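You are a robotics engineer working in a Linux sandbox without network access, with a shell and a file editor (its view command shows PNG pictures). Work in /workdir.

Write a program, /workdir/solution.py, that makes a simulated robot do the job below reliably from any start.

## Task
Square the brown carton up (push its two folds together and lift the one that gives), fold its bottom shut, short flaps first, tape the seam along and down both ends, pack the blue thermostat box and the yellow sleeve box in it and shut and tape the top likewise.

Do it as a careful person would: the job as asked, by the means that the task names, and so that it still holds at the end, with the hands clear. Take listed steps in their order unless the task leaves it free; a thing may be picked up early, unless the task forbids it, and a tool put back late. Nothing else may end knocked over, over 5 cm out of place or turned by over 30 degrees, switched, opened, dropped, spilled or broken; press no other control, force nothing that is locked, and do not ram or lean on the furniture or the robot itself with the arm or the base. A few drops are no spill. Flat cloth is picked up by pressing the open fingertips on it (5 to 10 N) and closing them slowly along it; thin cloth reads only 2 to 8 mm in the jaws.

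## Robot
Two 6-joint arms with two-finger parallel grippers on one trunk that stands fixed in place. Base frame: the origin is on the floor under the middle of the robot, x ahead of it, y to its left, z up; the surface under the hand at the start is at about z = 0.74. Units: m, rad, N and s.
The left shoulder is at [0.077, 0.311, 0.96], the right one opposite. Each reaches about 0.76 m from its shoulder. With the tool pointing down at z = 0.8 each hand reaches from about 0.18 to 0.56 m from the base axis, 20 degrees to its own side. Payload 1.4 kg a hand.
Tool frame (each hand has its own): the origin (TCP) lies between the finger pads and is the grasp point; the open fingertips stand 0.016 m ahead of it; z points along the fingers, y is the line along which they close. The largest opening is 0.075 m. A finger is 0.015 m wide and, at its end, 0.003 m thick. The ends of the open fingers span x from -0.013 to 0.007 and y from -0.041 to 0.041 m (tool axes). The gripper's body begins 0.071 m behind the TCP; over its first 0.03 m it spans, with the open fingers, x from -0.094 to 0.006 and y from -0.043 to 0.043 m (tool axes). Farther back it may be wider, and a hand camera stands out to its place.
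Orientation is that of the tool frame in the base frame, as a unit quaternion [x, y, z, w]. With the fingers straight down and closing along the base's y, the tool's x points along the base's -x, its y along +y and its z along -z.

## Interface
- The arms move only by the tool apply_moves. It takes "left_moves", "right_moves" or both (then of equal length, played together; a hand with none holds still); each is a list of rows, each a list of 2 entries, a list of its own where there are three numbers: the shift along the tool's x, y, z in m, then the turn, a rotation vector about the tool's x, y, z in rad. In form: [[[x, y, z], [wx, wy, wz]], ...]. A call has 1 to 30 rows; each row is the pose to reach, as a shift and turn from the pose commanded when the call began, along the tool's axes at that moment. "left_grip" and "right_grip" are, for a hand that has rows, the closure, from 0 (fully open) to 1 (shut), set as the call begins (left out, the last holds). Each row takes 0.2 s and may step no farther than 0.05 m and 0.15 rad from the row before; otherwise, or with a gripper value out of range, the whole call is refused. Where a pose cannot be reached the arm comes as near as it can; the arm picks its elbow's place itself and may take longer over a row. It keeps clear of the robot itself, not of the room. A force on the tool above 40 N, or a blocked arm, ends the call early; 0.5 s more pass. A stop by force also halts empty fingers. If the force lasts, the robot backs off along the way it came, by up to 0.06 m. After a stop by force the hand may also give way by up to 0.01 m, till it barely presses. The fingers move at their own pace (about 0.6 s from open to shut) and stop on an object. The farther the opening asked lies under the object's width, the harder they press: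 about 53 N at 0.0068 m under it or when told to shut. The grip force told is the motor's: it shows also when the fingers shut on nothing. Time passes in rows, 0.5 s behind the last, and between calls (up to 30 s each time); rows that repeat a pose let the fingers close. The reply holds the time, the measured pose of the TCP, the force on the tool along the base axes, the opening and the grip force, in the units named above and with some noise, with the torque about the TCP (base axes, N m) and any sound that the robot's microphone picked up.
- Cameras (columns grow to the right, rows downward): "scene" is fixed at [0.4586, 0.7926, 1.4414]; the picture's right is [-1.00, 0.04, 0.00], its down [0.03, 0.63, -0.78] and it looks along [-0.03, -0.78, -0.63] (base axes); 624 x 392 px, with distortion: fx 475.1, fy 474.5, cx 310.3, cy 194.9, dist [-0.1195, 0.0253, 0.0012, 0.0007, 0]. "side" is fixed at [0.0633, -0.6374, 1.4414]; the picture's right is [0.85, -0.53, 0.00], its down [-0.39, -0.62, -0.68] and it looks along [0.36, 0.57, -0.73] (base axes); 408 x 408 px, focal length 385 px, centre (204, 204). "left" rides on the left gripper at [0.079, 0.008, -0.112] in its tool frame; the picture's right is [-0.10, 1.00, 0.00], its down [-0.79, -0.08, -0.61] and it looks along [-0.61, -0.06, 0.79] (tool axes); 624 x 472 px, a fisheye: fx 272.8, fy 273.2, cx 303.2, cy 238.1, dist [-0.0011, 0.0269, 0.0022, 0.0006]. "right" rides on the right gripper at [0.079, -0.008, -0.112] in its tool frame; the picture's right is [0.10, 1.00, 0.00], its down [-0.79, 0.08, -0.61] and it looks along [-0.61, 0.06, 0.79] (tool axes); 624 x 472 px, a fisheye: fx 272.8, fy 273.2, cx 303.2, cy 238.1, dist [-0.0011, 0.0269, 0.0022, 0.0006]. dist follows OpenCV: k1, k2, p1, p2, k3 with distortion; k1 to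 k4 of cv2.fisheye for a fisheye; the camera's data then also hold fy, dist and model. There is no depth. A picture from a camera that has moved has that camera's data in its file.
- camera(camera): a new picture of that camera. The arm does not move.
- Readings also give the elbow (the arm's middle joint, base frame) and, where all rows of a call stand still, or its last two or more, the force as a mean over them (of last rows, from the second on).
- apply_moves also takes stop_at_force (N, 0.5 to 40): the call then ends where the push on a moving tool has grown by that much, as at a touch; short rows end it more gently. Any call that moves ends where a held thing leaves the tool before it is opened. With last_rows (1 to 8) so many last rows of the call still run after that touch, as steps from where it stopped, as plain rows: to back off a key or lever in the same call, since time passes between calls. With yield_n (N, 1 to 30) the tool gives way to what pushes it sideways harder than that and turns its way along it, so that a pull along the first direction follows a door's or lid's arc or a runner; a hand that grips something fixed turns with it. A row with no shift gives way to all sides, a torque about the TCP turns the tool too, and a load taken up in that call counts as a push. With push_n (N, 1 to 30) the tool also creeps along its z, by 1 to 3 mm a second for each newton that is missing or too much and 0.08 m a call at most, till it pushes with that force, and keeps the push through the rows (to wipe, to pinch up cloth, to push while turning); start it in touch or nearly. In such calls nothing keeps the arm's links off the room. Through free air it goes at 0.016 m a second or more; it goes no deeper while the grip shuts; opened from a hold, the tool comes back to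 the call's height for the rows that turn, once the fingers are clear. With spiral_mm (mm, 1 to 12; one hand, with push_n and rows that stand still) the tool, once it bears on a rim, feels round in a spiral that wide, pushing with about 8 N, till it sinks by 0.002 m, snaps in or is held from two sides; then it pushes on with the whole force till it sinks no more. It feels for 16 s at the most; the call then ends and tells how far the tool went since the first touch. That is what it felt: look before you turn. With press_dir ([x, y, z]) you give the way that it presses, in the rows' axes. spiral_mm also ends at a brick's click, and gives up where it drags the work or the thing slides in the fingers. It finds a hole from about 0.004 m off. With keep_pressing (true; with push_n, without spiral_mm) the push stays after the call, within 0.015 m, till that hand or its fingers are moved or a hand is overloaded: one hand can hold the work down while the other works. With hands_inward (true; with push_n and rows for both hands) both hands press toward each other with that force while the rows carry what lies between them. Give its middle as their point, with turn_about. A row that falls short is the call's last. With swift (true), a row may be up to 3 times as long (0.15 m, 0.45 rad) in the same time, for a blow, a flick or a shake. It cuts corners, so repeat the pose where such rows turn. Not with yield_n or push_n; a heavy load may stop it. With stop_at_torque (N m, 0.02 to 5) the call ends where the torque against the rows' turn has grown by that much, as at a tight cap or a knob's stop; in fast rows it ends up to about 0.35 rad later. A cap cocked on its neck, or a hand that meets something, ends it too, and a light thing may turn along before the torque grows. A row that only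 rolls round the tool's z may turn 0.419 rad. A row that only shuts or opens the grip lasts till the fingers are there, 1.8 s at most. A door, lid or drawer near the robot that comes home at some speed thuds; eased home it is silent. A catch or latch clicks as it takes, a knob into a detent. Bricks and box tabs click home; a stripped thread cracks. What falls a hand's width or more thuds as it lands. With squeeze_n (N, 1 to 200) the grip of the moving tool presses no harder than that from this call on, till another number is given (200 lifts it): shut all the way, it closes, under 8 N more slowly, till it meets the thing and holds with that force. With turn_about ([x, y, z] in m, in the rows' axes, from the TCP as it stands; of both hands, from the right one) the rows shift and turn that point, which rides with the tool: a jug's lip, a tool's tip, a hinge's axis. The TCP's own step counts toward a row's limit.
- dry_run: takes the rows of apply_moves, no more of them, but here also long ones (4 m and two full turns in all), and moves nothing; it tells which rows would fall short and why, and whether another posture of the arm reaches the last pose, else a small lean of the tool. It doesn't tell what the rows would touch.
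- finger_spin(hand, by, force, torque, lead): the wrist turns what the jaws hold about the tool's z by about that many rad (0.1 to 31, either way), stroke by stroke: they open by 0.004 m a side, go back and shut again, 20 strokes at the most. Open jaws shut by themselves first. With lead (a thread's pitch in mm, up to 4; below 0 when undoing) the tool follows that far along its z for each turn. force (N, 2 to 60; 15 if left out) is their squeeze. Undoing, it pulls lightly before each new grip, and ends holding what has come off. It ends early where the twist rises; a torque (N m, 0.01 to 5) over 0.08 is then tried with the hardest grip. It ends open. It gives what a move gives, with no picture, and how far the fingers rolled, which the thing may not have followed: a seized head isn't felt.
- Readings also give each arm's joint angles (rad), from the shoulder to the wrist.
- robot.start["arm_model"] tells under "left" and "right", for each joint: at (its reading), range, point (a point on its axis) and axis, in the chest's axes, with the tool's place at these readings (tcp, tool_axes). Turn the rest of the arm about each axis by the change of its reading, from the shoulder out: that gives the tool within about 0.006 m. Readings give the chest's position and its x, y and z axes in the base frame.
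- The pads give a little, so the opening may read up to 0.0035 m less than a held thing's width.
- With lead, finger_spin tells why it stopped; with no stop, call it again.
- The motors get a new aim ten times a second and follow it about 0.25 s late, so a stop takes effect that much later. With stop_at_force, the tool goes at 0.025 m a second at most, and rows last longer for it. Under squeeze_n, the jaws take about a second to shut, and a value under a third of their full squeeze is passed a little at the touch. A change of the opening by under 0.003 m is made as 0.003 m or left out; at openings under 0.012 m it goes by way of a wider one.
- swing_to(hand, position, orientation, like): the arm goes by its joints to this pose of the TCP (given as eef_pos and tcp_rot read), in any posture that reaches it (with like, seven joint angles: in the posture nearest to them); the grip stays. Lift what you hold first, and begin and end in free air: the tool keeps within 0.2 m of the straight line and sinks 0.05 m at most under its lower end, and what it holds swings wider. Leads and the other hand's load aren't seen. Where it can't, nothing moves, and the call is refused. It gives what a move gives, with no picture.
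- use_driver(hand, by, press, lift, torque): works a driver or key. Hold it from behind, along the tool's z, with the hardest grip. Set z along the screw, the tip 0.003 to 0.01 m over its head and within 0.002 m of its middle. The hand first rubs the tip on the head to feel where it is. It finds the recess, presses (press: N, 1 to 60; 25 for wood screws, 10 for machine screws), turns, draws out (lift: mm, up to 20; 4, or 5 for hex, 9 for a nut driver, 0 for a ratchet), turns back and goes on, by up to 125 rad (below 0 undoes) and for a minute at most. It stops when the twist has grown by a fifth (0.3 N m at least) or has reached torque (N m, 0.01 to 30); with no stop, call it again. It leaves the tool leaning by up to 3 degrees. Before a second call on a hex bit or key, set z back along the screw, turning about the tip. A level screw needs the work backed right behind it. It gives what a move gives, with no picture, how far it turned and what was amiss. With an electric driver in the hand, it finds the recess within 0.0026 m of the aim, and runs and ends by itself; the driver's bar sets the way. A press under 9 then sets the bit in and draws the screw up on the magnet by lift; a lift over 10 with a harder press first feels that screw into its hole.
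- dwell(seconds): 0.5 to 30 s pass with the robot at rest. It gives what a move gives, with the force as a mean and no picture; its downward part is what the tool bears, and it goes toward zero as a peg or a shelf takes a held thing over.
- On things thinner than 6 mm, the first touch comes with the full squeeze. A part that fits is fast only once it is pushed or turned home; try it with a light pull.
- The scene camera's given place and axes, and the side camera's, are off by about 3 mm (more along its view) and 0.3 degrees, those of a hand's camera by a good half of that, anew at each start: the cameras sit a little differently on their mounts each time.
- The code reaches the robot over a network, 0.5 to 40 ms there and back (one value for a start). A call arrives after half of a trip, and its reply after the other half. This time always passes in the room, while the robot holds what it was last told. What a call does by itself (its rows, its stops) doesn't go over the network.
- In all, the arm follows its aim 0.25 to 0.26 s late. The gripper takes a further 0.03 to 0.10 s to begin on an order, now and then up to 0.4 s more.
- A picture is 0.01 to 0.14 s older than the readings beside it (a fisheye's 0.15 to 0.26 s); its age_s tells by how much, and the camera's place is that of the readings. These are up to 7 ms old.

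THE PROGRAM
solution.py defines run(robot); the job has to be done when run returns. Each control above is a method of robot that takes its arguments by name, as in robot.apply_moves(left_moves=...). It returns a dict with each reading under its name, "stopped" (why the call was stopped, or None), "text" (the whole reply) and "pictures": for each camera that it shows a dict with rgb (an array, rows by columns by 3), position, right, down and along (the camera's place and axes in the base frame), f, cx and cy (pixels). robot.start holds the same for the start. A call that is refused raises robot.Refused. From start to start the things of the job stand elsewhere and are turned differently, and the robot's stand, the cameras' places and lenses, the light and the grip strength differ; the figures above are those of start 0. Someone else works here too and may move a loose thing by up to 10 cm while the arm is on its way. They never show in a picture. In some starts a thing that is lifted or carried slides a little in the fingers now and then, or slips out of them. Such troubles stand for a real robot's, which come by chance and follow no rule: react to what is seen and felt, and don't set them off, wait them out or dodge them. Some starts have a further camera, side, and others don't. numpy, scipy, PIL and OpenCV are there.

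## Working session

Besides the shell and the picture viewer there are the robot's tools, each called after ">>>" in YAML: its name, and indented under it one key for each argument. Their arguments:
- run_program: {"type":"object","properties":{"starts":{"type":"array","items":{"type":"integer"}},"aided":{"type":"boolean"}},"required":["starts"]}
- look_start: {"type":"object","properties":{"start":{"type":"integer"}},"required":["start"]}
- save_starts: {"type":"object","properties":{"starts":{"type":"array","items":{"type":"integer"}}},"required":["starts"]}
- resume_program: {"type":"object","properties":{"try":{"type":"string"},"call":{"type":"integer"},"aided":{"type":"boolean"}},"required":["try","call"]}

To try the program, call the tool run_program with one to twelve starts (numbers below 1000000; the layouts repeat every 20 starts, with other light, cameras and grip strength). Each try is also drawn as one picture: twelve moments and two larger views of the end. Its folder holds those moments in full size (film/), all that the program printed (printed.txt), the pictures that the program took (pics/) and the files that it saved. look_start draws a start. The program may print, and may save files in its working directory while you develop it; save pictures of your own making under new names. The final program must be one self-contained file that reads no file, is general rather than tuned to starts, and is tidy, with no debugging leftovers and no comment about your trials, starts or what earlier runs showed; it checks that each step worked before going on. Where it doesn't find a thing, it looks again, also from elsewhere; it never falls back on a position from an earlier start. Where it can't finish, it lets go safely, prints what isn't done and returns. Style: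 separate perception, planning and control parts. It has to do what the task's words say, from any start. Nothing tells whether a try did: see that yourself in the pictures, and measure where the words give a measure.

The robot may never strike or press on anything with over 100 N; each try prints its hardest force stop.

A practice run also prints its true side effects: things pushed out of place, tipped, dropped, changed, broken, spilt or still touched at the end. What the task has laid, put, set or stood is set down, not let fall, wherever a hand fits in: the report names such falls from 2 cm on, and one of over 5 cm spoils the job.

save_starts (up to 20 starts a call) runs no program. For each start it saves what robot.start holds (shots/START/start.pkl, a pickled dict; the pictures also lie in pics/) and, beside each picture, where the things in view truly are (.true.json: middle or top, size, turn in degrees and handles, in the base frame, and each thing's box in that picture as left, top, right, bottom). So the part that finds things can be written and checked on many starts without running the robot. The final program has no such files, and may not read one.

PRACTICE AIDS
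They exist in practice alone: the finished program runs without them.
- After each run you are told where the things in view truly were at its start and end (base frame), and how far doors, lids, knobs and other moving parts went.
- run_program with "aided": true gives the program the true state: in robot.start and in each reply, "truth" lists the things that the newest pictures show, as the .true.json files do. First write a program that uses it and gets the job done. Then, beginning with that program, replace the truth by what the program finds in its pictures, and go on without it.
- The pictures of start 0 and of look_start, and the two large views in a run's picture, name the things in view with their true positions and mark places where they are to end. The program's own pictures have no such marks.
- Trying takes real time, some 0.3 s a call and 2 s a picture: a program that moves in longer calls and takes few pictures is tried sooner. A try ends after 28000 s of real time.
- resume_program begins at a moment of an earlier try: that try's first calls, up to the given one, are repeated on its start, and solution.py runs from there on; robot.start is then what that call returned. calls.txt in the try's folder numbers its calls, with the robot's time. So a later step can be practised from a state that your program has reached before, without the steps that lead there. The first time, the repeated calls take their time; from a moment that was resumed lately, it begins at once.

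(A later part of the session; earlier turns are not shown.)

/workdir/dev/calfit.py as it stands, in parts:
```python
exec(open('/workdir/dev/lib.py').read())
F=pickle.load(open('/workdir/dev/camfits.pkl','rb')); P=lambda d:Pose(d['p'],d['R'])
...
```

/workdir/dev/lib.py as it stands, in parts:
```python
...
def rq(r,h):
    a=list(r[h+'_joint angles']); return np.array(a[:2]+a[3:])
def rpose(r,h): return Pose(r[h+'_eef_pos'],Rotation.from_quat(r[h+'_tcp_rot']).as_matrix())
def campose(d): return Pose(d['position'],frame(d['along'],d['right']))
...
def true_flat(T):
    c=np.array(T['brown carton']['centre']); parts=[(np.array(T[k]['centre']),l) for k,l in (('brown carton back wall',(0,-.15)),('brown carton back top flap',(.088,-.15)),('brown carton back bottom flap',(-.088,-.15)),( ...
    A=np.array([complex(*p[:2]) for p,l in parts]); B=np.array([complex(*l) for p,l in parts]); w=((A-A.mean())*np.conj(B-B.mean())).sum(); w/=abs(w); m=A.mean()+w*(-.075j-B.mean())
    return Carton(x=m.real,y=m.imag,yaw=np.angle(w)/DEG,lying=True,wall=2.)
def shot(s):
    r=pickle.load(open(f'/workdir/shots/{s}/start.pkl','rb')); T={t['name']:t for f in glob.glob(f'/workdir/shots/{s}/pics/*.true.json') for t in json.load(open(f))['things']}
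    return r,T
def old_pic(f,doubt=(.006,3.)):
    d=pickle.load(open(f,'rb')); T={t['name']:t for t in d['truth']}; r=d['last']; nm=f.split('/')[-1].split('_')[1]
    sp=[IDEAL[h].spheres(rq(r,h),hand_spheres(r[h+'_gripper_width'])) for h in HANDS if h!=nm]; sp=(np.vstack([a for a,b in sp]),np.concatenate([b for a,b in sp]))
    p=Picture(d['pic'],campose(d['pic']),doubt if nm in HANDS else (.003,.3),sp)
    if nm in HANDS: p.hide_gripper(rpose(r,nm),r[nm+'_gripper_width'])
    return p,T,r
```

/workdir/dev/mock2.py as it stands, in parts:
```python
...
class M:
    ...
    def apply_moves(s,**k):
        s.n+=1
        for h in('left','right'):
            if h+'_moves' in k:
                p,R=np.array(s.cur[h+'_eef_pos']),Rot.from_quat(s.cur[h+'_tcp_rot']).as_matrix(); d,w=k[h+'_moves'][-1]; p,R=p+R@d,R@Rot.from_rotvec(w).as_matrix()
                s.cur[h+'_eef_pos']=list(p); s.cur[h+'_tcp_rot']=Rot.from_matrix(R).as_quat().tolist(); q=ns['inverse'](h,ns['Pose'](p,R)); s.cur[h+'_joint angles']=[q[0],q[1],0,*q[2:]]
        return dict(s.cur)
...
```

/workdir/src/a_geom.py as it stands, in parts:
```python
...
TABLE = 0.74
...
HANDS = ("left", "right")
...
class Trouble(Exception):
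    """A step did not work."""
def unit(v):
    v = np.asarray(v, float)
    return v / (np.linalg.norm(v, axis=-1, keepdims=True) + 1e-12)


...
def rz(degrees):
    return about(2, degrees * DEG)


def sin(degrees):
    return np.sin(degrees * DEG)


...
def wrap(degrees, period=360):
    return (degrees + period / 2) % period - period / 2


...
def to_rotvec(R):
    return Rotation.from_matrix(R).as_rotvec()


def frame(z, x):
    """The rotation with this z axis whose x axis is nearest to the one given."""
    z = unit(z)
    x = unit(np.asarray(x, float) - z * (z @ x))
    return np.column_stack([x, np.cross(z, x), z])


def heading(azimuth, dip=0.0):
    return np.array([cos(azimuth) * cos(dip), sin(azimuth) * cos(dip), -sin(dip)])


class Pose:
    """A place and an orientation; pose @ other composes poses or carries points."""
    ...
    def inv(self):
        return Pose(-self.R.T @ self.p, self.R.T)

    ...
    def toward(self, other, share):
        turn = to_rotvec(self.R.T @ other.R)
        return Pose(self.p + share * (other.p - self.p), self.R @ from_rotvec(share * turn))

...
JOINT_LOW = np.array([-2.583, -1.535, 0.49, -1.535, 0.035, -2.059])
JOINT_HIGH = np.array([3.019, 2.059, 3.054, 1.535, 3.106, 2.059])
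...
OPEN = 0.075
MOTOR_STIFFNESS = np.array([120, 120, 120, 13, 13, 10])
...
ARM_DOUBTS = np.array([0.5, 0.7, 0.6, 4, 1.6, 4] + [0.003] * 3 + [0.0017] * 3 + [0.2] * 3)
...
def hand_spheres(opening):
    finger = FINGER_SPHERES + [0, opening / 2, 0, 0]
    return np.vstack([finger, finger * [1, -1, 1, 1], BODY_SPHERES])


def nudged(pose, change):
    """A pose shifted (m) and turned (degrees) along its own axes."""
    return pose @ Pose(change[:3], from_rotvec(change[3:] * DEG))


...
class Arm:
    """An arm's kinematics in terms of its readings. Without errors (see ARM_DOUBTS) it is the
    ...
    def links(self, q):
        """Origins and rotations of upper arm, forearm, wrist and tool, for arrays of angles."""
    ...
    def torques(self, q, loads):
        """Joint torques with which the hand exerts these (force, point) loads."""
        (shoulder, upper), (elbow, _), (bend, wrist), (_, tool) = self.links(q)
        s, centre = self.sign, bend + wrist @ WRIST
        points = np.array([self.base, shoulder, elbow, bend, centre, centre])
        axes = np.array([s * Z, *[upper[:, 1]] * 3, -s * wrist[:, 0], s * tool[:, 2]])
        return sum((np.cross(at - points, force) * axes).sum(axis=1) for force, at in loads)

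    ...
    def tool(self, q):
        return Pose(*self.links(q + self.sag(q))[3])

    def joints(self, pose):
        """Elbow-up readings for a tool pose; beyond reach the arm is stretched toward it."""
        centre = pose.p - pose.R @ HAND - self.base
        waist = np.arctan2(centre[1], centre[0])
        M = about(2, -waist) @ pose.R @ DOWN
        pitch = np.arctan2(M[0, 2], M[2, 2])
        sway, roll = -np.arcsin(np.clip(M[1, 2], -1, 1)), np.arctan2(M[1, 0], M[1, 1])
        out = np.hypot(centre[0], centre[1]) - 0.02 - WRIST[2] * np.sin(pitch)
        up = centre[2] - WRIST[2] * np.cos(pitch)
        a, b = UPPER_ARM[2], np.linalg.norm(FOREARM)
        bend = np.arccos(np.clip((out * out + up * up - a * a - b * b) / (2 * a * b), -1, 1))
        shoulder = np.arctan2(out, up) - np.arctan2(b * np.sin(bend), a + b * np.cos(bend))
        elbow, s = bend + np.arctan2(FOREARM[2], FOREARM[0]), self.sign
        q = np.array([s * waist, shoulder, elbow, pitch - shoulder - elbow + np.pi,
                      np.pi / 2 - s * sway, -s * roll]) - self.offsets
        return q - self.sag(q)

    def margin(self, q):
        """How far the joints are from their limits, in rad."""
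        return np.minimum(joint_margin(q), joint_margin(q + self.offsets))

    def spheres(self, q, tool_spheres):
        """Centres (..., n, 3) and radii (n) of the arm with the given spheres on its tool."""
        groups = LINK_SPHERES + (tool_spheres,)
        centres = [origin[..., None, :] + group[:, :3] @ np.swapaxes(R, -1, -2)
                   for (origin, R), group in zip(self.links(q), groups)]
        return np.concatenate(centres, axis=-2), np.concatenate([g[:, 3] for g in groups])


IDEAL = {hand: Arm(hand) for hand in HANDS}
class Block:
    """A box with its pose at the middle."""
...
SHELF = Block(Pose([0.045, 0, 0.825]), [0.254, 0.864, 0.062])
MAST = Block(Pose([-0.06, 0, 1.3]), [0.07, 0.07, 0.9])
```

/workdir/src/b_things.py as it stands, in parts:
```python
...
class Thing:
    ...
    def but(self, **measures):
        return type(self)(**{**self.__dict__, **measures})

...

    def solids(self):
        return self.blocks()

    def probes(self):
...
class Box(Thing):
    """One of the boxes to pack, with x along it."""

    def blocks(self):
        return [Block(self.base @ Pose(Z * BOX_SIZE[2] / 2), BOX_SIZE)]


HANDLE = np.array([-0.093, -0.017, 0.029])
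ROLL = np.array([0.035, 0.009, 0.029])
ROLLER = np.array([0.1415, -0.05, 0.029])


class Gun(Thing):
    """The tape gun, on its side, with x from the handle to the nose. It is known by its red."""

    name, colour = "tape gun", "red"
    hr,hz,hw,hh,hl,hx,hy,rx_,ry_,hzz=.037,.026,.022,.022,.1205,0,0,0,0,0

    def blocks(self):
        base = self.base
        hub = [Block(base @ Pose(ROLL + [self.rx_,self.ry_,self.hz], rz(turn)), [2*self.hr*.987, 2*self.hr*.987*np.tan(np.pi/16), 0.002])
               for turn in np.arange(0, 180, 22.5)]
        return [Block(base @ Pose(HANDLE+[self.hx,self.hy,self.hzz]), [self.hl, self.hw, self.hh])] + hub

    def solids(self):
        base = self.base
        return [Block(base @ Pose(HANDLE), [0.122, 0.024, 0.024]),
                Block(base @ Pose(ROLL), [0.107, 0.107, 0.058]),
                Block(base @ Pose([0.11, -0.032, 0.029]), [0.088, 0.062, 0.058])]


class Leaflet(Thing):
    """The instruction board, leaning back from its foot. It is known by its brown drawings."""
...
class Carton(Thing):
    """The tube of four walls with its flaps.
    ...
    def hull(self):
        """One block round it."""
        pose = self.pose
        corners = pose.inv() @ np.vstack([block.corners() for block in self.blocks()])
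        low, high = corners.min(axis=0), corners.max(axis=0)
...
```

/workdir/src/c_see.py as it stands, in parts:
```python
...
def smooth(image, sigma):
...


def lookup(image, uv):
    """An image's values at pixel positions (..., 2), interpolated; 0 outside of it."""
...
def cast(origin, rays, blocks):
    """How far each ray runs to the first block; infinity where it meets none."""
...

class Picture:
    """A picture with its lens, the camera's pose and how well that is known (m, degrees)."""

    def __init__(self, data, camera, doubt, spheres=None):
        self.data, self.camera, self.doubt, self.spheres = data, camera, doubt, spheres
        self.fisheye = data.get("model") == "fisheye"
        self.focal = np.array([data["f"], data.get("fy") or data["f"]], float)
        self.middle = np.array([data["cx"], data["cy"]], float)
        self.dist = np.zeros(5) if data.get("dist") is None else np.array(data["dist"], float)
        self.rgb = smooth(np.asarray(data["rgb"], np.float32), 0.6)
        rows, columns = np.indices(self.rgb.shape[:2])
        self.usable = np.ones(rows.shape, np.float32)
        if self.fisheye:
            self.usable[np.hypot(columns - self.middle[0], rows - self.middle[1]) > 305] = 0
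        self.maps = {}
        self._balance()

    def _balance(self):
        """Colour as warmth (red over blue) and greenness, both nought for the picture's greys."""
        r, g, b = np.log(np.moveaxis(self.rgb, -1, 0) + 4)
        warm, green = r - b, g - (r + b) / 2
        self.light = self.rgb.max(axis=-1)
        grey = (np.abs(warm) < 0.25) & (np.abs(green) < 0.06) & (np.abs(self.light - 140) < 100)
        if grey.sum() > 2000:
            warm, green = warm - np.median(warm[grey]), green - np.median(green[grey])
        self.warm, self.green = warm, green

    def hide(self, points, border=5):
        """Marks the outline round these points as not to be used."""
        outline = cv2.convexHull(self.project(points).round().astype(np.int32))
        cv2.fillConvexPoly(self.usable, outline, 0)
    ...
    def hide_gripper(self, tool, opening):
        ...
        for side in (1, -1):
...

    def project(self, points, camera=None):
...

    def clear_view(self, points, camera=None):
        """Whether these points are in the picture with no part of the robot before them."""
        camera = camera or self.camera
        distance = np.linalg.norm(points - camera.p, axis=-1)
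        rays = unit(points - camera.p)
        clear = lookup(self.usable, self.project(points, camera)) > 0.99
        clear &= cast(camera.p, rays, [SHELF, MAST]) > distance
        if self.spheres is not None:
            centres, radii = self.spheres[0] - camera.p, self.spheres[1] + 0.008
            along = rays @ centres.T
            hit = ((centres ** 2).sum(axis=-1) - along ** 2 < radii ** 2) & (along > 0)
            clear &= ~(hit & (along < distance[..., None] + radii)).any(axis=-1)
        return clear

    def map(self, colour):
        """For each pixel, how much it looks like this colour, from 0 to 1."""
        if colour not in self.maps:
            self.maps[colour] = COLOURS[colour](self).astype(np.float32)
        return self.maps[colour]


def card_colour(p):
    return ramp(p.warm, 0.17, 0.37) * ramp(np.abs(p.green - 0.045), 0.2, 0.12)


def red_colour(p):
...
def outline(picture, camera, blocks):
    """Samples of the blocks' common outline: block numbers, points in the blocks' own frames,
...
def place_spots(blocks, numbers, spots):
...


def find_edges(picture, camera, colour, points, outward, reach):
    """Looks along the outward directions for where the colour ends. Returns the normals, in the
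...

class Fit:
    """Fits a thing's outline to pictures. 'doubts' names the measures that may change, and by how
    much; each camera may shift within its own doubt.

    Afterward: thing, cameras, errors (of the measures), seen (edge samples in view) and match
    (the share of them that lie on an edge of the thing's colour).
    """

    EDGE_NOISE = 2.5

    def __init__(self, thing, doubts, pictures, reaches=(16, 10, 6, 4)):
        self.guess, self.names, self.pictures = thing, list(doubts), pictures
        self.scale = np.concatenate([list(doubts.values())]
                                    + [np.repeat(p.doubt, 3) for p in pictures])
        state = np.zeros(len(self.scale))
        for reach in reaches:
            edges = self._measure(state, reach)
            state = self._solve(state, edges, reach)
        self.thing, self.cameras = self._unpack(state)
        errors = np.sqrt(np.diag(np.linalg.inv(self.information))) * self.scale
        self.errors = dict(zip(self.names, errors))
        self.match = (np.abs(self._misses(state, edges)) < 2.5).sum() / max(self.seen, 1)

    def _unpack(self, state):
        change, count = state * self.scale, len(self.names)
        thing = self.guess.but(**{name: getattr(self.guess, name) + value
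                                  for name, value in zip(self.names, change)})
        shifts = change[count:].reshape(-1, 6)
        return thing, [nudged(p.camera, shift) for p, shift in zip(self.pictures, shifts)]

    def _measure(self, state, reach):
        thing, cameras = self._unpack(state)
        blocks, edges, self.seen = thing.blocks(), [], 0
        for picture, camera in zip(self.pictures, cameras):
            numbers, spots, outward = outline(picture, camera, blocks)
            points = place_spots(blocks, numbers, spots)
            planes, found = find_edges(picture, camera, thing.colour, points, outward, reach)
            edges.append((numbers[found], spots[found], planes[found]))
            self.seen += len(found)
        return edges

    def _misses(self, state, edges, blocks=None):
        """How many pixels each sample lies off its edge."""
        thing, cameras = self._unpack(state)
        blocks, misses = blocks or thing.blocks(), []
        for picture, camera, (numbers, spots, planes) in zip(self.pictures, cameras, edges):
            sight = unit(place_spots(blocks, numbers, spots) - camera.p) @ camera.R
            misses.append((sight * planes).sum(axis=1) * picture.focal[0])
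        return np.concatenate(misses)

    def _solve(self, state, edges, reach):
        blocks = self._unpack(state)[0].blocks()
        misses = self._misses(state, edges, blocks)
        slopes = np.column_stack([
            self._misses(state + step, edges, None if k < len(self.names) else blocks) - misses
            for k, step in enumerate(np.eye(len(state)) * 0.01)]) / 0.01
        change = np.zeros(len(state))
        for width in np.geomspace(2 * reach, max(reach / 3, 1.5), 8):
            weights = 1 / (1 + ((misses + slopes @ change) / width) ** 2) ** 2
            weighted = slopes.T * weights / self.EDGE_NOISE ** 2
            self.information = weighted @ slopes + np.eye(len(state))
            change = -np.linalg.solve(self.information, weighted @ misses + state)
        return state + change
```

View /workdir/v/a.png

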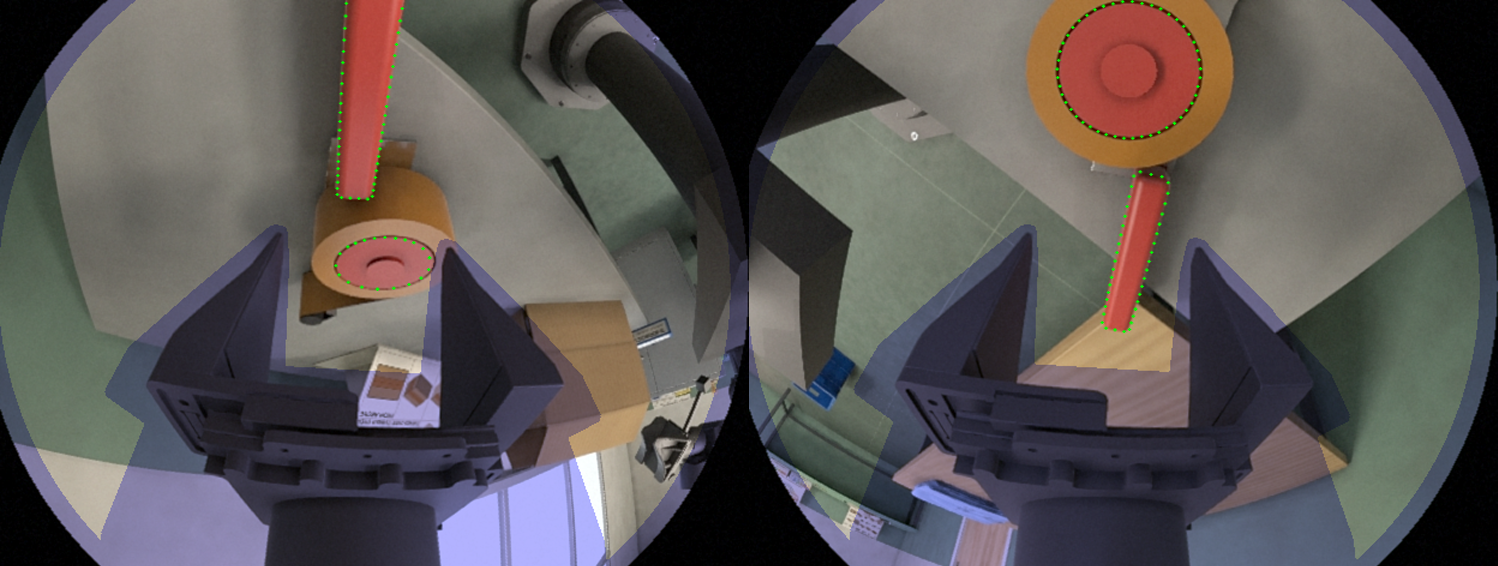

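```bash
cd /workdir; python3 - <<'E'
s=open('src/b_things.py').read()
old=s[s.index("    hr,hz,hw"):s.index("    def solids(self):\n        base = self.base\n        return [Block(base @ Pose(HANDLE), [0.122")]
new='''
    def blocks(self):
        base, across = self.base, 2 * HUB_RADIUS * 0.987
        hub = [Block(base @ Pose(ROLL + Z * 0.026, rz(turn)), [across, across * 0.199, 0.002])
               for turn in np.arange(0, 180, 22.5)]
        return [Block(base @ Pose(HANDLE), [0.124, 0.022, 0.022])] + hub

'''
s=s.replace(old,new).replace("HANDLE = np.array([-0.093, -0.017, 0.029])","HANDLE = np.array([-0.091, -0.017, 0.029])").replace("ROLLER = np.array([0.1415, -0.05, 0.029])","ROLLER = np.array([0.1415, -0.05, 0.029])\nHUB_RADIUS = 0.037")
open('src/b_things.py','w').write(s)

s=open('src/c_see.py').read()
old=s[s.index("class Picture:"):s.index("    def _balance")]
new='''class Picture:
    """A picture with its lens, the camera's pose and how well that is known (m, degrees).

    'spheres' (centres, radii) and 'screens' (blocks) are what may stand in the way of the view.
    """

    def __init__(self, name, data, camera, doubt, spheres):
        self.name, self.camera, self.doubt = name, camera, doubt
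        self.spheres, self.screens = spheres, []
        self.data = data #dev
        self.fisheye = data.get("model") == "fisheye"
        self.focal = np.array([data["f"], data.get("fy") or data["f"]], float)
        self.middle = np.array([data["cx"], data["cy"]], float)
        self.dist = np.zeros(5) if data.get("dist") is None else np.array(data["dist"], float)
        self.rgb = smooth(np.asarray(data["rgb"], np.float32), 0.6)
        rows, columns = np.indices(self.rgb.shape[:2])
        self.usable = np.ones(rows.shape, np.float32)
        if self.fisheye:
            self.usable[np.hypot(columns - self.middle[0], rows - self.middle[1]) > 305] = 0
        self.maps = {}
        self._balance()

'''
s=s.replace(old,new)
old=s[s.index("    def clear_view"):s.index("    def map(self")]
new='''    def clear_view(self, points, camera=None):
        """Whether these points are in the picture with nothing before them."""
        camera = camera or self.camera
        distance = np.linalg.norm(points - camera.p, axis=-1)
        rays = unit(points - camera.p)
        clear = lookup(self.usable, self.project(points, camera)) > 0.99
        clear &= cast(camera.p, rays, [SHELF, MAST] + self.screens) > distance
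        centres, radii = self.spheres[0] - camera.p, self.spheres[1] + 0.008
        along = rays @ centres.T
        hit = ((centres ** 2).sum(axis=-1) - along ** 2 < radii ** 2) & (along > 0)
        return clear & ~(hit & (along < distance[..., None] + radii)).any(axis=-1)

    def on_level(self, uv, height):
        """Where the rays through these pixels meet a level plane, 2 m away at the most."""
        rays = self.rays(uv)
        drop = np.maximum(self.camera.p[2] - height, 0.05)
        return self.camera.p + rays * np.minimum(drop / np.maximum(-rays[..., 2], 1e-3), 2)[..., None]

    def evidence(self, colour, height):
        """For each pixel 1 if it has the colour, -1 if not, 0 if the view to that level is cut."""
        rows, columns = np.indices(self.usable.shape)[:, 2::4, 2::4]
        clear = self.clear_view(self.on_level(np.stack([columns, rows], axis=-1), height))
        return (2 * self.map(colour) - 1) * cv2.resize(np.float32(clear), self.usable.shape[::-1])

'''
s=s.replace(old,new)
old=s[s.index("class Fit:"):]
new='''class Fit:
    """Fits a thing's outline to pictures. 'doubts' names the measures that may change, and by how
    much; each camera may shift within its own doubt.

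    Afterward: thing, cameras, errors (of the measures), for each picture the edge samples that are
    'seen' and that 'match' an edge of the thing's colour, and the 'quality', their ratio over all.
    """

    EDGE_NOISE = 2.5
    further_doubts = ()

    def __init__(self, thing, doubts, pictures, reaches=(16, 10, 6, 4)):
        self.guess, self.names, self.pictures = thing, list(doubts), pictures
        self.scale = np.concatenate([list(doubts.values()), self.further_doubts]
                                    + [np.repeat(p.doubt, 3) for p in pictures])
        state = np.zeros(len(self.scale))
        for reach in reaches:
            edges = self._measure(state, reach)
            state = self._solve(state, edges, reach)
        self.thing, self.cameras = self._thing(state), self._cameras(state)
        errors = np.sqrt(np.diag(np.linalg.inv(self.information))) * self.scale
        self.errors = dict(zip(self.names, errors))
        misses = self._misses(self.thing.blocks(), self.cameras, edges)
        self.match = np.array([(np.abs(miss) < 2.5).sum() for miss in misses])
        self.quality = self.match.sum() / max(self.seen.sum(), 1)

    def _thing(self, state):
        return self.guess.but(**{name: getattr(self.guess, name) + change
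                                 for name, change in zip(self.names, state * self.scale)})

    def _mounted_cameras(self, further):
        return [picture.camera for picture in self.pictures]

    def _cameras(self, state):
        further, shifts = np.split((state * self.scale)[len(self.names):],
                                   [len(self.further_doubts)])
        return [nudged(camera, shift)
                for camera, shift in zip(self._mounted_cameras(further), shifts.reshape(-1, 6))]

    def _measure(self, state, reach):
        blocks, edges, seen = self._thing(state).blocks(), [], []
        for picture, camera in zip(self.pictures, self._cameras(state)):
            numbers, spots, outward = outline(picture, camera, blocks)
            points = place_spots(blocks, numbers, spots)
            planes, found = find_edges(picture, camera, self.guess.colour, points, outward, reach)
            edges.append((numbers[found], spots[found], planes[found]))
            seen.append(len(found))
        self.seen = np.array(seen)
        return edges

    def _misses(self, blocks, cameras, edges):
        """For each picture, how many pixels each sample lies off its edge."""
        return [(unit(place_spots(blocks, numbers, spots) - camera.p) @ camera.R * planes).sum(axis=1)
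                * picture.focal[0]
                for picture, camera, (numbers, spots, planes) in zip(self.pictures, cameras, edges)]

    def _solve(self, state, edges, reach):
        blocks, cameras = self._thing(state).blocks(), self._cameras(state)
        misses, slopes = np.concatenate(self._misses(blocks, cameras, edges)), []
        for k, varied in enumerate(state + np.eye(len(state)) * 0.01):
            scene = (self._thing(varied).blocks(), cameras) if k < len(self.names) else (
                blocks, self._cameras(varied))
            slopes.append((np.concatenate(self._misses(*scene, edges)) - misses) / 0.01)
        slopes, change = np.array(slopes), np.zeros(len(state))
        for width in np.geomspace(2 * reach, max(reach / 3, 1.5), 8):
            weights = 1 / (1 + ((misses + change @ slopes) / width) ** 2) ** 2
            weighted = slopes * weights / self.EDGE_NOISE ** 2
            self.information = weighted @ slopes.T + np.eye(len(state))
            change = -np.linalg.solve(self.information, weighted @ misses + state)
        return state + change


class Calibration(Fit):
    """A fit that also finds one arm's errors, from its camera's pictures in several postures.
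    Afterward 'arm' is the arm as it truly stands."""

    further_doubts = ARM_DOUBTS

    def __init__(self, hand, thing, doubts, pictures):
        self.hand = hand
        super().__init__(thing, doubts, pictures, (44, 30, 18, 10, 6, 4))

    def _mounted_cameras(self, further):
        self.arm = Arm(self.hand, further)
        return [self.arm.camera(p.joints, p.mount) if p.name == self.hand else p.camera
                for p in self.pictures]


def search(thing, pictures, distance=np.inf, turn=180.0):
    """Finds where on the table, within a distance and a turn of its present place, the thing best
    covers pixels of its colour. Returns it and the share of its probes that agree, per picture."""
    points, signs = thing.probes()
    height = TABLE + points[signs > 0, 2].mean()
    maps = [picture.evidence(thing.colour, height) for picture in pictures]
    rng = np.random.default_rng(0)

    def offsets(yaws):
        return points @ np.swapaxes(rz(yaws), -1, -2) + Z * TABLE

    def allowed(places):
        x, y, yaw = places.T
        return places[(np.hypot(x - thing.x, y - thing.y) <= distance) & (np.abs(x - 0.52) < 0.36)
                      & (np.abs(y + 0.2) < 0.62) & (np.abs(wrap(yaw - thing.yaw)) <= turn)]

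    def agreement(places):
        world = offsets(places[:, 2]) + (places * [1, 1, 0])[:, None]
        return np.array([(lookup(evidence, picture.project(world)) * signs).mean(axis=1)
                         for picture, evidence in zip(pictures, maps)])

    places = [np.array([[thing.x, thing.y, thing.yaw]])]
    for picture, evidence in zip(pictures, maps):
        pixels = np.argwhere(evidence > 0.3)[:, ::-1]
        if len(pixels):
            yaws = thing.yaw + rng.uniform(-turn, turn, 8000)
            probes = offsets(yaws)[np.arange(len(yaws)), rng.choice(np.flatnonzero(signs > 0), 8000)]
            spots = picture.on_level(rng.choice(pixels, len(yaws)), probes[:, 2]) - probes
            places.append(allowed(np.column_stack([spots[:, :2], yaws]))[:700])
    places = np.vstack(places)
    for spread in (1, 0.6, 0.3, 0.15):
        best = places[np.argsort(-agreement(places).sum(axis=0))[:int(60 * spread)]]
        scatter = rng.normal(size=(500, 3)) * spread * [0.015, 0.015, 8]
        places = np.vstack([best, allowed(rng.choice(best, 500) + scatter)])
    scores = agreement(places)
    best = np.argmax(scores.sum(axis=0))
    return thing.but(**dict(zip(("x", "y", "yaw"), places[best]))), scores[:, best]
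'''
s=s.replace(old,new)
open('src/c_see.py','w').write(s)
s=open('src/a_geom.py').read()
s=s.replace('''    def joints(self, pose):''','''    def camera(self, q, mount):
        return nudged(self.tool(q) @ mount, self.mount_error)

    def joints(self, pose):''')
open('src/a_geom.py','w').write(s)
s=open('dev/lib.py').read()
s=s.replace("p=Picture(d['pic'],campose(d['pic']),doubt","p=Picture(nm,d['pic'],campose(d['pic']),doubt")
s+='''
def both_spheres(r,skip=None):
    sp=[IDEAL[h].spheres(rq(r,h),hand_spheres(r[h+'_gripper_width'])) for h in HANDS if h!=skip]; return (np.vstack([a for a,b in sp]),np.concatenate([b for a,b in sp]))
def shot_pics(r):
    P=[]
    for n,d in r['pictures'].items():
        p=Picture(n,d,campose(d),(.004,3.) if n in HANDS else (.003,.3),both_spheres(r,n))
        if n in HANDS: p.hide_gripper(rpose(r,n),.075)
        P.append(p)
    return P
def true_things(T):
    o={}
    if 'brown carton' in T: o['carton']=true_flat(T)
    for n,k in (('blue thermostat box','blue'),('yellow sleeve box','yellow')):
        if n in T: o[k]=Box(x=T[n]['centre'][0],y=T[n]['centre'][1],yaw=T[n]['yaw'],colour=k)
    if 'red tape gun' in T: t=T['red tape gun']; o['gun']=Gun(x=t['centre'][0],y=t['centre'][1],yaw=t['yaw'])
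    if 'leaflet' in T: t=T['leaflet']; c=np.array(t['centre'])-heading(t['yaw']+90)*.0965; o['leaflet']=Leaflet(x=c[0],y=c[1],yaw=t['yaw']+90)
    return o
'''
open('dev/lib.py','w').write(s)
E
dev/py <<'E'
for s in range(20):
    r,T=shot(s); P=[p for p in shot_pics(r) if p.name not in HANDS]; tr=true_things(T); out=f'{s:2d} {len(P)}'; t0=time.time()
    for k,g,turn in (('carton',Carton(lying=True,wall=2.),60),('leaflet',Leaflet(),45),('blue',Box(colour='blue'),90),('yellow',Box(colour='yellow'),90),('gun',Gun(),180)):
        f,sc=search(g,P,turn=turn)
        if k=='carton':
            for p in P: p.screens=[Block(f.hull().pose,f.hull().half*2+.02)]
        else:
            for p in P: p.screens=[]
        if k in tr: e=f'{np.hypot(f.x-tr[k].x,f.y-tr[k].y)*1e3:3.0f}/{wrap(f.yaw-tr[k].yaw,180 if k in("blue","yellow") else 360):3.0f}'
        else: e=f'{f.x:.2f},{f.y:.2f},{f.yaw:.0f}'
        out+=f' | {k[:2]} {e} {sc.sum():.2f}'
    print(out,f'{time.time()-t0:.1f}s')
E
```

```text
 0 2 | ca   3/ -1 2.00 | le 0.67,-0.20,-17 1.62 | bl   3/  5 1.08 | ye   2/  1 1.00 | gu 0.50,-0.58,21 1.33 0.5s
 1 2 | ca   3/  1 2.00 | le 300/-20 0.77 | bl   4/  2 1.39 | ye   3/ -2 1.17 | gu 0.43,-0.62,1 1.34 0.5s
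 2 2 | ca   6/  2 1.76 | le 0.67,-0.32,-11 1.55 | bl  15/  4 0.98 | ye  13/  5 0.99 | gu 0.49,-0.67,16 0.84 0.4s
 3 2 | ca   4/ -1 1.90 | le 0.69,-0.45,1 1.61 | bl   8/  6 1.17 | ye   8/  3 1.00 | gu 0.51,-0.72,0 1.10 0.4s
 4 2 | ca   2/ -1 1.82 | le   6/ -1 1.59 | bl  13/ 11 1.19 | ye 410/  8 0.00 | gu 0.29,-0.61,-155 0.93 0.4s
 5 2 | ca   5/ -1 1.97 | le 0.32,-0.34,3 0.65 | bl   7/ -2 1.89 | ye   3/  0 1.05 | gu   4/ -2 0.98 0.4s
 6 2 | ca   6/  2 1.88 | le 0.73,-0.25,-0 1.53 | bl  15/ -3 0.89 | ye   8/  3 0.46 | gu   6/ -0 1.10 0.4s
 7 2 | ca   6/  0 1.99 | le 0.35,-0.23,24 1.22 | bl   7/  1 2.00 | ye   6/ 13 0.91 | gu  85/109 0.74 0.4s
 8 2 | ca   1/  1 1.96 | le 0.38,-0.24,-9 1.34 | bl   6/  2 1.92 | ye   4/ -1 1.99 | gu   3/ -4 0.78 0.4s
 9 2 | ca 0.44,-0.23,1 1.94 | le 0.73,-0.25,0 1.55 | bl   3/ 14 1.07 | ye  60/-83 0.90 | gu 0.49,-0.59,10 0.66 0.4s
10 2 | ca  11/ -1 1.84 | le 305/  6 0.98 | bl  14/  0 1.00 | ye  11/  4 1.75 | gu   5/  1 0.85 0.4s
11 2 | ca   2/ -0 1.86 | le   0/ -0 1.59 | bl   2/ -1 0.94 | ye  10/  4 0.74 | gu 0.43,-0.59,9 1.38 0.4s
12 2 | ca  11/  2 1.85 | le 226/-18 1.05 | bl   7/  3 1.42 | ye   6/  3 0.85 | gu   8/  1 1.31 0.4s
13 2 | ca   1/ -0 1.82 | le   8/ -0 1.32 | bl   4/ -1 1.35 | ye   5/ -2 1.07 | gu   3/  1 1.42 0.4s
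14 2 | ca  14/  1 1.52 | le 0.31,-0.24,-2 1.48 | bl   6/  0 1.55 | ye   4/ 12 1.44 | gu 0.45,-0.69,-181 0.67 0.4s
15 2 | ca   5/  1 1.83 | le   7/ -2 1.60 | bl   4/ -4 1.11 | ye   4/  3 0.98 | gu 0.46,-0.59,-2 0.98 0.4s
16 2 | ca   2/  1 1.97 | le 0.67,-0.24,-8 1.64 | bl   8/ 10 0.84 | ye   2/  2 0.91 | gu 0.47,-0.69,-6 1.59 0.4s
17 2 | ca   6/  1 1.96 | le 0.73,-0.35,-2 1.56 | bl   7/ -3 1.68 | ye   7/ -1 0.65 | gu 0.49,-0.69,10 1.54 0.4s
18 2 | ca   6/ -1 1.77 | le   1/  2 1.44 | bl   7/ -1 1.12 | ye  12/ 12 0.84 | gu 0.34,-0.59,4 1.25 0.4s
19 2 | ca   3/  1 1.97 | le 0.68,-0.11,-10 1.57 | bl   5/  1 0.74 | ye   9/ -7 0.12 | gu 0.52,-0.57,18 1.42 0.4s
```

```bash
cd /workdir; python3 - <<'E'
s=open('src/c_see.py').read()
s=s.replace('''    def evidence(self, colour, height):
        """For each pixel 1 if it has the colour, -1 if not, 0 if the view to that level is cut."""''','''    def evidence(self, colour):
        """For each pixel 1 if it has the colour, -1 if not, 0 if it shows something known."""''').replace("axis=-1), height))","axis=-1), TABLE))")
s=s.replace('''    height = TABLE + points[signs > 0, 2].mean()
    maps = [picture.evidence(thing.colour, height) for picture in pictures]''','''    maps = [picture.evidence(thing.colour) for picture in pictures]''')
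open('src/c_see.py','w').write(s)
E
rm src/t_plan.py; mv src/t_cal.py dev/old_t_cal.py
cat > src/d_plan.py <<'E'


# ---------------------------------------------------------------------------------------------
# Planning
# ---------------------------------------------------------------------------------------------

WANTED_GAP = 0.025


class Room:
    """What one arm has to keep clear of: the table, the robot, blocks and the other arm."""

    def __init__(self, arm, tool_spheres, blocks, other_arm=None):
        self.arm, self.tool_spheres = arm, tool_spheres
        self.blocks, self.other_arm = blocks, other_arm

    def gap(self, q, table=TABLE):
        """The least distance to anything, for arrays of joint angles."""
        centres, radii = self.arm.spheres(q, self.tool_spheres)
        gap = centres[..., 2] - table
        for block in self.blocks + [SHELF, MAST]:
            gap = np.minimum(gap, block.distance(centres))
        if self.other_arm is not None:
            others, sizes = self.other_arm
            squares = ((centres ** 2).sum(axis=-1)[..., None] + (others ** 2).sum(axis=-1)
                       - 2 * centres @ others.T)
            gap = np.minimum(gap, (np.sqrt(np.maximum(squares, 0)) - sizes).min(axis=-1))
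        return (gap - radii).min(axis=-1)

    def ease(self, poses):
        """How easily the arm takes these poses, which may touch the table: the least of gap and
        joint margin, of which 0.1 rad counts as 0.01 m."""
        q = np.array([self.arm.joints(pose) for pose in poses])
        return min(self.gap(q, TABLE - 0.025).min(), 0.1 * self.arm.margin(q).min())


def sample_routes(knots, count):
    """Evenly spread joint angles (routes, count, 6) along routes (routes, knots, 6)."""
    legs = np.abs(np.diff(knots, axis=1)).max(axis=-1) + 1e-6
    marks = np.cumsum(legs, axis=1) - legs
    along = np.linspace(0, 1, count)[None] * legs.sum(axis=1)[:, None]
    shares = np.clip((along[:, :, None] - marks[:, None]) / legs[:, None], 0, 1)
    return knots[:, :1] + shares @ np.diff(knots, axis=1)


def find_route(room, start, goal):
    """Joint-space knots from start to goal that keep clear, as short as a random search finds."""
    rng = np.random.default_rng(0)
    ends = [(q, room.gap(q) - 0.003) for q in (start, goal)]

    def slack(knots, count):
        q = sample_routes(knots, count)
        needed = WANTED_GAP
        for end, gap in ends:
            needed = np.minimum(needed, gap + 0.03 * np.abs(q - end).max(axis=-1))
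        return (room.gap(q) - needed).min(axis=1)

    best = np.array([start, goal])
    best_slack = slack(best[None], 60)[0]
    for vias, spread in ((1, 0.2), (1, 0.45), (2, 0.3), (2, 0.55), (3, 0.4), (3, 0.7), (3, 0.15)):
        if best_slack >= 0:
            return best
        middle = sample_routes(best[None], vias + 2)[0]
        knots = middle + spread * rng.normal(size=(200, vias + 2, 6)) * [0.7, 0.7, 0.7, 1, 1, 1]
        knots = np.clip(knots, JOINT_LOW + 0.15, JOINT_HIGH - 0.15)
        knots[:, 0], knots[:, -1] = start, goal
        knots = knots[np.argsort(np.linalg.norm(np.diff(knots, axis=1), axis=-1).sum(axis=1))]
        rough = slack(knots, 14)
        for k in np.argsort(-np.minimum(rough, 0), kind="stable")[:25]:
            fine = slack(knots[k:k + 1], 80)[0]
            if fine > best_slack:
                best, best_slack = knots[k], fine
            if best_slack >= 0:
                break
    if best_slack < -0.012:
        raise Trouble(f"there is no clear way for the {room.arm.hand} arm")
    return best


def viewpoints(room, mount, target, near=0.2, far=0.42, steepness=35, gap=0.045):
    """Clear postures in which the hand's camera has the target in view, above its fingers.
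    Returns their joint angles and the camera's places."""
    low, high = [-1.2, -0.6, 0.7, -1.2, 0.35, -1.85], [1.3, 1.5, 2.4, 1.35, 2.8, 1.85]
    q = np.random.default_rng(0).uniform(low, high, (70000, 6))
    tcp, tool = room.arm.links(q)[3]
    places = tcp + tool @ mount.p
    distance = np.linalg.norm(target - places, axis=1)
    sight = np.einsum("nij,ni->nj", tool @ mount.R, unit(target - places))
    good = ((distance > near) & (distance < far) & (sight[:, 2] > 0.8)
            & (places[:, 2] - target[2] > distance * sin(steepness))
            & (np.abs(sight[:, 0]) < 0.4) & (np.abs(sight[:, 1] + 0.3) < 0.17))
    q, places = q[good], places[good]
    clear = (room.gap(q) > gap) & np.isinf(cast(target, places - target, [SHELF]))
    if not clear.any():
        raise Trouble(f"the {room.arm.hand} hand finds no place to look from")
    return q[clear], places[clear]


def spread_out(postures, start, count):
    """Some postures that differ much from each other, each followed by the nearest."""
    chosen = [postures[np.argmin(np.linalg.norm(postures - start, axis=1))]]
    while len(chosen) < count:
        apart = np.linalg.norm(postures[:, None] - chosen, axis=-1).min(axis=1)
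        chosen.append(postures[np.argmax(apart)])
    tour = [start]
    while chosen:
        tour.append(chosen.pop(np.argmin(np.linalg.norm(chosen - tour[-1], axis=1))))
    return tour[1:]
E
cat > src/e_control.py <<'E'


# ---------------------------------------------------------------------------------------------
# Control
# ---------------------------------------------------------------------------------------------

class Stopped(Trouble):
    """A move ended early."""


class Press(Pose):
    """A pose in which the hand exerts a force at a point."""

    def __init__(self, pose, force, point):
        super().__init__(pose.p, pose.R)
        self.loads = [(np.array(force, float), np.array(point, float))]


class Body:
    """Both arms. Poses that go in and out are true ones; 'aims' are what the robot is told, which
    allow for the arms' errors and for how far their soft joints yield to loads."""

    def __init__(self, robot):
        self.robot, self.arms = robot, dict(IDEAL)
        self._read(robot.start)
        self.aims = dict(self.readings)
        self.closure = {hand: 1 - self.opening[hand] / OPEN for hand in HANDS}
        self.carried = {hand: [] for hand in HANDS}
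        self.adrift, self.heard = set(), ""

    def _read(self, reply):
        self.readings = {hand: Pose(reply[hand + "_eef_pos"],
                                    Rotation.from_quat(reply[hand + "_tcp_rot"]).as_matrix())
                         for hand in HANDS}
        self.q = {hand: np.delete(reply[hand + "_joint angles"], 2) for hand in HANDS}
        self.opening = {hand: reply[hand + "_gripper_width"] for hand in HANDS}

    def pose(self, hand):
        return self.arms[hand].tool(self.q[hand])

    def spheres(self, hand):
        return self.arms[hand].spheres(self.q[hand], hand_spheres(self.opening[hand]))

    def aim(self, hand, pose):
        arm = self.arms[hand]
        q = arm.joints(pose)
        if arm.margin(q) < -0.03:
            log("reach", hand, pose.p, q) #dev
            raise Trouble(f"a pose is out of the {hand} arm's reach")
        loads = getattr(pose, "loads", []) + [(weight * Z, pose @ point)
                                              for weight, point in self.carried[hand]]
        if loads:
            q = q + arm.torques(q, loads) * (1 / MOTOR_STIFFNESS + arm.give)
        return IDEAL[hand].tool(np.clip(q, JOINT_LOW + 0.005, JOINT_HIGH - 0.005))

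    def move(self, step=0.03, turn=7.0, rest=0, grip=None, options=None, **ways):
        """Moves one hand or both, in step with each other, through the poses given under their
        names; each row is at most 'step' and 'turn' long. 'rest' rows let the arms settle."""
        ways = {hand: [self.aim(hand, pose) for pose in way] for hand, way in ways.items()}
        rows, last = {hand: [] for hand in ways}, {hand: self.aims[hand] for hand in ways}
        for k in range(max(map(len, ways.values()))):
            goals = {hand: way[min(k, len(way) - 1)] for hand, way in ways.items()}
            lengths = np.array([last[hand].apart(goals[hand]) for hand in ways]) / [step, turn]
            count = int(lengths.max()) + 1
            for hand in ways:
                rows[hand] += [last[hand].toward(goals[hand], (i + 1) / count) for i in range(count)]
            last = goals
        self._play({hand: rows[hand] + [last[hand]] * rest for hand in ways}, grip, options or {})

    def grip(self, hands, closure, squeeze=200, rows=4):
        """Sets the closure, from 0 (open) to 1 (shut), with the hands held still."""
        self._play({hand: [self.aims[hand]] * rows for hand in hands}, closure,
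                   {"squeeze_n": squeeze})

    def touch(self, hand, pose, force=8):
        """Moves toward a pose until the hand meets something. Returns whether it did."""
        try:
            self.move(options={"stop_at_force": force}, **{hand: [pose]})
        except Stopped:
            return True
        return False

    def _play(self, rows, closure, options):
        for first in range(0, len(next(iter(rows.values()))), 30):
            order = dict(options)
            for hand, poses in rows.items():
                steps = [self.aims[hand].inv() @ pose for pose in poses[first:first + 30]]
                order[hand + "_moves"] = [[s.p.tolist(), to_rotvec(s.R).tolist()] for s in steps]
                if closure is not None:
                    order[hand + "_grip"] = self.closure[hand] = float(closure)
            try:
                reply = self.robot.apply_moves(**order)
            except self.robot.Refused as refusal:
                raise Trouble(f"a move was refused: {refusal}") from refusal
            self._read(reply)
            self.heard += "".join(line for line in reply["text"].splitlines() if "heard" in line)
            self.aims.update({hand: poses[:first + 30][-1] for hand, poses in rows.items()})
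            log_move(self, rows, reply) #dev
            if reply["stopped"] or "out of reach" in reply["text"]:
                self.aims.update({hand: self.readings[hand] for hand in rows})
                self.adrift.update(rows)
                raise Stopped(f"a move stopped: {reply['stopped'] or 'out of reach'}")

    def follow(self, hand, knots, grip=None, rest=3):
        """Runs through a joint-space route in free air."""
        count = int(np.abs(np.diff(knots, axis=0)).max(axis=1).sum() / 0.1) + 2
        way = [self.arms[hand].tool(q) for q in sample_routes(knots[None], count)[0][1:]]
        self.move(step=0.045, turn=8.3, rest=rest, grip=grip, **{hand: way})
        if hand in self.adrift and not self.carried[hand]:
            self.aims[hand] = self.readings[hand]
            self.adrift.discard(hand)


def camera_pose(data):
    return Pose(data["position"], frame(data["along"], data["right"]))


class Eyes:
    """Takes pictures and knows where their cameras are."""

    def __init__(self, robot, body):
        self.robot, self.body = robot, body
        pictures = robot.start["pictures"]
        self.mounts = {hand: body.readings[hand].inv() @ camera_pose(pictures[hand])
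                       for hand in HANDS}
        self.fixed = [name for name in pictures if name not in HANDS]

    def take(self, *names):
        return [self.develop(name, self.robot.camera(camera=name)["pictures"][name])
                for name in names]

    def develop(self, name, data):
        body = self.body
        spheres = [np.concatenate(part)
                   for part in zip(*[body.spheres(hand) for hand in HANDS if hand != name])]
        if name not in HANDS:
            return Picture(name, data, camera_pose(data), (0.003, 0.3), spheres)
        arm, mount = body.arms[name], self.mounts[name]
        q = IDEAL[name].joints(camera_pose(data) @ mount.inv())
        doubt = (0.005, 3.0) if arm is IDEAL[name] else (0.002, 0.4)
        picture = Picture(name, data, arm.camera(q, mount), doubt, spheres)
        picture.hide_gripper(arm.tool(q), body.opening[name])
        picture.joints, picture.mount = q, mount
        return picture
E
dev/py <<'E'
for s in range(20):
    r,T=shot(s); P=[p for p in shot_pics(r) if p.name=='scene']; tr=true_things(T); out=f'{s:2d} {len(P)}'; t0=time.time()
    for k,g,turn in (('carton',Carton(lying=True,wall=2.),60),('leaflet',Leaflet(),45)):
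        f,sc=search(g,P,turn=turn)
        for p in P: p.screens=[Block(f.hull().pose,f.hull().half*2+.02)]
        if k in tr: e=f'{np.hypot(f.x-tr[k].x,f.y-tr[k].y)*1e3:3.0f}/{wrap(f.yaw-tr[k].yaw,180 if k in("blue","yellow") else 360):3.0f}'
        else: e=f'{f.x:.2f},{f.y:.2f},{f.yaw:.0f}'
        out+=f' | {k[:2]} {e} {sc.sum():.2f}'
    print(out,'  L',np.round(r['left_eef_pos'],2),'R',np.round(r['right_eef_pos'],2), np.abs(IDEAL['left'].joints(rpose(r,'left'))-rq(r,'left')).max().round(4))
E
```

```text
Traceback (most recent call last):
  File "/tmp/s.py", line 6, in <module>
    for p in P: p.screens=[Block(f.hull().pose,f.hull().half*2+.02)]
                                 ^^^^^^
AttributeError: 'Leaflet' object has no attribute 'hull'
```

```bash
cd /workdir; dev/py <<'E'
for s in range(20):
    r,T=shot(s); P=[p for p in shot_pics(r) if p.name=='scene']; tr=true_things(T); out=f'{s:2d} {len(P)}'; t0=time.time()
    for k,g,turn in (('carton',Carton(lying=True,wall=2.),60),('leaflet',Leaflet(),45)):
        f,sc=search(g,P,turn=turn)
        if k=='carton':
          for p in P: p.screens=[Block(f.hull().pose,f.hull().half*2+.02)]
        if k in tr: e=f'{np.hypot(f.x-tr[k].x,f.y-tr[k].y)*1e3:3.0f}/{wrap(f.yaw-tr[k].yaw,180 if k in("blue","yellow") else 360):3.0f}'
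        else: e=f'{f.x:.2f},{f.y:.2f},{f.yaw:.0f}'
        out+=f' | {k[:2]} {e} {sc.sum():.2f}'
    print(out,'  L',np.round(r['left_eef_pos'],2),'R',np.round(r['right_eef_pos'],2), np.abs(IDEAL['left'].joints(rpose(r,'left'))-rq(r,'left')).max().round(4))
E
```

```text
 0 1 | ca   2/  0 1.00 | le 0.67,-0.19,-18 0.81   L [0.26 0.46 1.  ] R [ 0.32 -0.1   0.95] 0.0022
 1 1 | ca   3/ -2 1.00 | le   7/ -2 0.87   L [0.29 0.41 0.99] R [ 0.32 -0.22  0.95] 0.0013
 2 1 | ca  11/  1 0.96 | le 0.67,-0.33,-13 0.81   L [0.3  0.38 0.95] R [ 0.28 -0.28  1.  ] 0.0017
 3 1 | ca   5/ -1 0.91 | le 0.70,-0.46,0 0.81   L [0.31 0.37 0.95] R [ 0.27 -0.33  0.95] 0.0022
 4 1 | ca   4/  2 1.00 | le   8/ -2 0.82   L [0.27 0.05 0.95] R [ 0.35 -0.23  0.95] 0.0024
 5 1 | ca   5/ -1 0.98 | le 0.57,-0.27,-8 0.88   L [0.31 0.38 0.99] R [ 0.26 -0.3   1.01] 0.0009
 6 1 | ca   8/  0 0.98 | le 0.74,-0.25,-1 0.89   L [0.35 0.49 0.95] R [ 0.32 -0.22  0.95] 0.0009
 7 1 | ca   2/ -1 1.00 | le 0.75,-0.31,-1 0.86   L [0.31 0.38 0.95] R [ 0.34 -0.36  0.95] 0.0017
 8 1 | ca   6/ -1 0.97 | le 0.74,-0.29,1 0.75   L [0.3  0.38 0.95] R [ 0.32 -0.37  0.95] 0.0006
 9 1 | ca 0.44,-0.23,3 0.96 | le 0.73,-0.26,-1 0.84   L [0.28 0.44 0.95] R [ 0.29 -0.17  0.99] 0.001
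10 1 | ca  16/ -1 1.00 | le  21/ -0 0.80   L [0.29 0.42 1.  ] R [ 0.38 -0.28  0.95] 0.0011
11 1 | ca   4/  1 0.98 | le   3/ -1 0.82   L [0.27 0.45 1.01] R [ 0.35 -0.18  0.95] 0.0015
12 1 | ca  13/  3 0.87 | le   8/ -2 0.84   L [0.3  0.4  0.98] R [ 0.29 -0.27  0.95] 0.002
13 1 | ca   5/ -1 1.00 | le   8/ -0 0.73   L [0.3  0.39 0.95] R [ 0.34 -0.28  0.95] 0.0035
14 1 | ca  15/  1 0.82 | le 0.74,-0.34,-2 0.79   L [0.3  0.39 0.95] R [ 0.32 -0.23  0.99] 0.0017
15 1 | ca   3/ -1 0.93 | le   6/ -3 0.81   L [0.3  0.4  0.95] R [ 0.32 -0.23  0.99] 0.001
16 1 | ca   3/  0 1.00 | le 0.67,-0.24,-8 0.85   L [0.3  0.39 0.99] R [ 0.3  -0.26  0.98] 0.0021
17 1 | ca   8/  3 1.00 | le 0.74,-0.34,-0 0.89   L [0.3  0.39 0.95] R [ 0.29 -0.27  1.01] 0.0013
18 1 | ca  13/  0 0.99 | le  15/ -1 0.86   L [0.36 0.48 0.95] R [ 0.35 -0.26  0.95] 0.0012
19 1 | ca   3/  3 1.00 | le 0.68,-0.11,-10 0.87   L [0.27 0.45 1.  ] R [ 0.3  -0.14  1.  ] 0.002
```

```bash
cd /workdir; df -h /workdir | tail -1; du -sh runs; ls runs/043_start1 runs/043_start1/pics | head -20; head -5 runs/043_start1/calls.txt | cut -c1-200; dev/py <<'E'
for s in range(20):
    r,T=shot(s); tr=true_things(T); print(s,' '.join(f'{k[:2]}({t.x:.2f},{t.y:.2f},{wrap(t.yaw,180):.0f})' for k,t in tr.items()))
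E
```

```text
/dev/vda        252G  5.5G   76G   7% /
3.0G	runs
runs/043_start1:
cal.pkl
calls.txt
film
film.png
pics
printed.txt
solution.py

runs/043_start1/pics:
000_left.json
000_left.png
000_right.json
000_right.png
000_scene.json
000_scene.png
000_side.json
000_side.png
001_scene.json
001_scene.png
1 0.1 s camera
2 0.1 s camera
3 0.1 s camera
4 5.9 s apply_moves
5 11.1 s apply_moves
0 ca(0.39,-0.20,-1) bl(0.46,0.10,-64) ye(0.58,0.27,14)
1 ca(0.36,-0.25,-22) bl(0.28,0.01,9) ye(0.54,0.05,-23) le(0.62,-0.30,-5)
2 ca(0.47,-0.35,-4) bl(0.40,-0.07,34) ye(0.58,0.02,80)
3 ca(0.41,-0.35,3) bl(0.56,-0.06,-14) ye(0.39,-0.03,-68)
4 ca(0.32,-0.25,6) bl(0.30,0.03,19) ye(0.37,0.17,-8) le(0.49,-0.12,1)
5 ca(0.31,-0.33,4) bl(0.45,-0.06,-71) ye(0.44,0.12,3) gu(0.37,-0.63,21)
6 ca(0.45,-0.23,0) bl(0.52,0.01,-16) ye(0.49,0.18,1) gu(0.48,-0.59,10)
7 ca(0.42,-0.31,30) bl(0.63,-0.07,-34) ye(0.44,-0.03,6) gu(0.53,-0.68,30)
8 ca(0.49,-0.34,5) bl(0.46,-0.03,57) ye(0.64,-0.09,1) gu(0.53,-0.65,-11)
9 bl(0.43,0.01,0) ye(0.48,0.17,83)
10 ca(0.36,-0.26,16) bl(0.45,0.04,2) ye(0.39,0.17,54) gu(0.39,-0.52,19) le(0.61,-0.19,-3)
11 ca(0.45,-0.22,-11) bl(0.56,0.05,32) ye(0.50,0.22,41) le(0.67,-0.25,0)
12 ca(0.33,-0.30,-12) bl(0.28,0.03,-37) ye(0.50,0.16,-85) gu(0.45,-0.58,-5) le(0.51,-0.23,-15)
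13 ca(0.32,-0.29,26) bl(0.46,-0.01,-38) ye(0.30,0.14,24) gu(0.46,-0.63,15) le(0.59,-0.22,-1)
14 ca(0.44,-0.33,0) bl(0.47,-0.08,-20) ye(0.52,0.08,-88)
15 ca(0.47,-0.32,1) bl(0.51,-0.06,-17) ye(0.42,0.09,-17) le(0.62,-0.26,-4)
16 ca(0.38,-0.32,-31) bl(0.39,-0.02,-56) ye(0.61,0.04,12)
17 ca(0.45,-0.33,0) bl(0.61,-0.12,-86) ye(0.48,0.12,69)
18 ca(0.30,-0.23,0) bl(0.45,0.05,-2) ye(0.31,0.18,78) le(0.57,-0.25,0)
19 ca(0.40,-0.23,3) bl(0.41,0.10,-89) ye(0.52,0.21,56)
```

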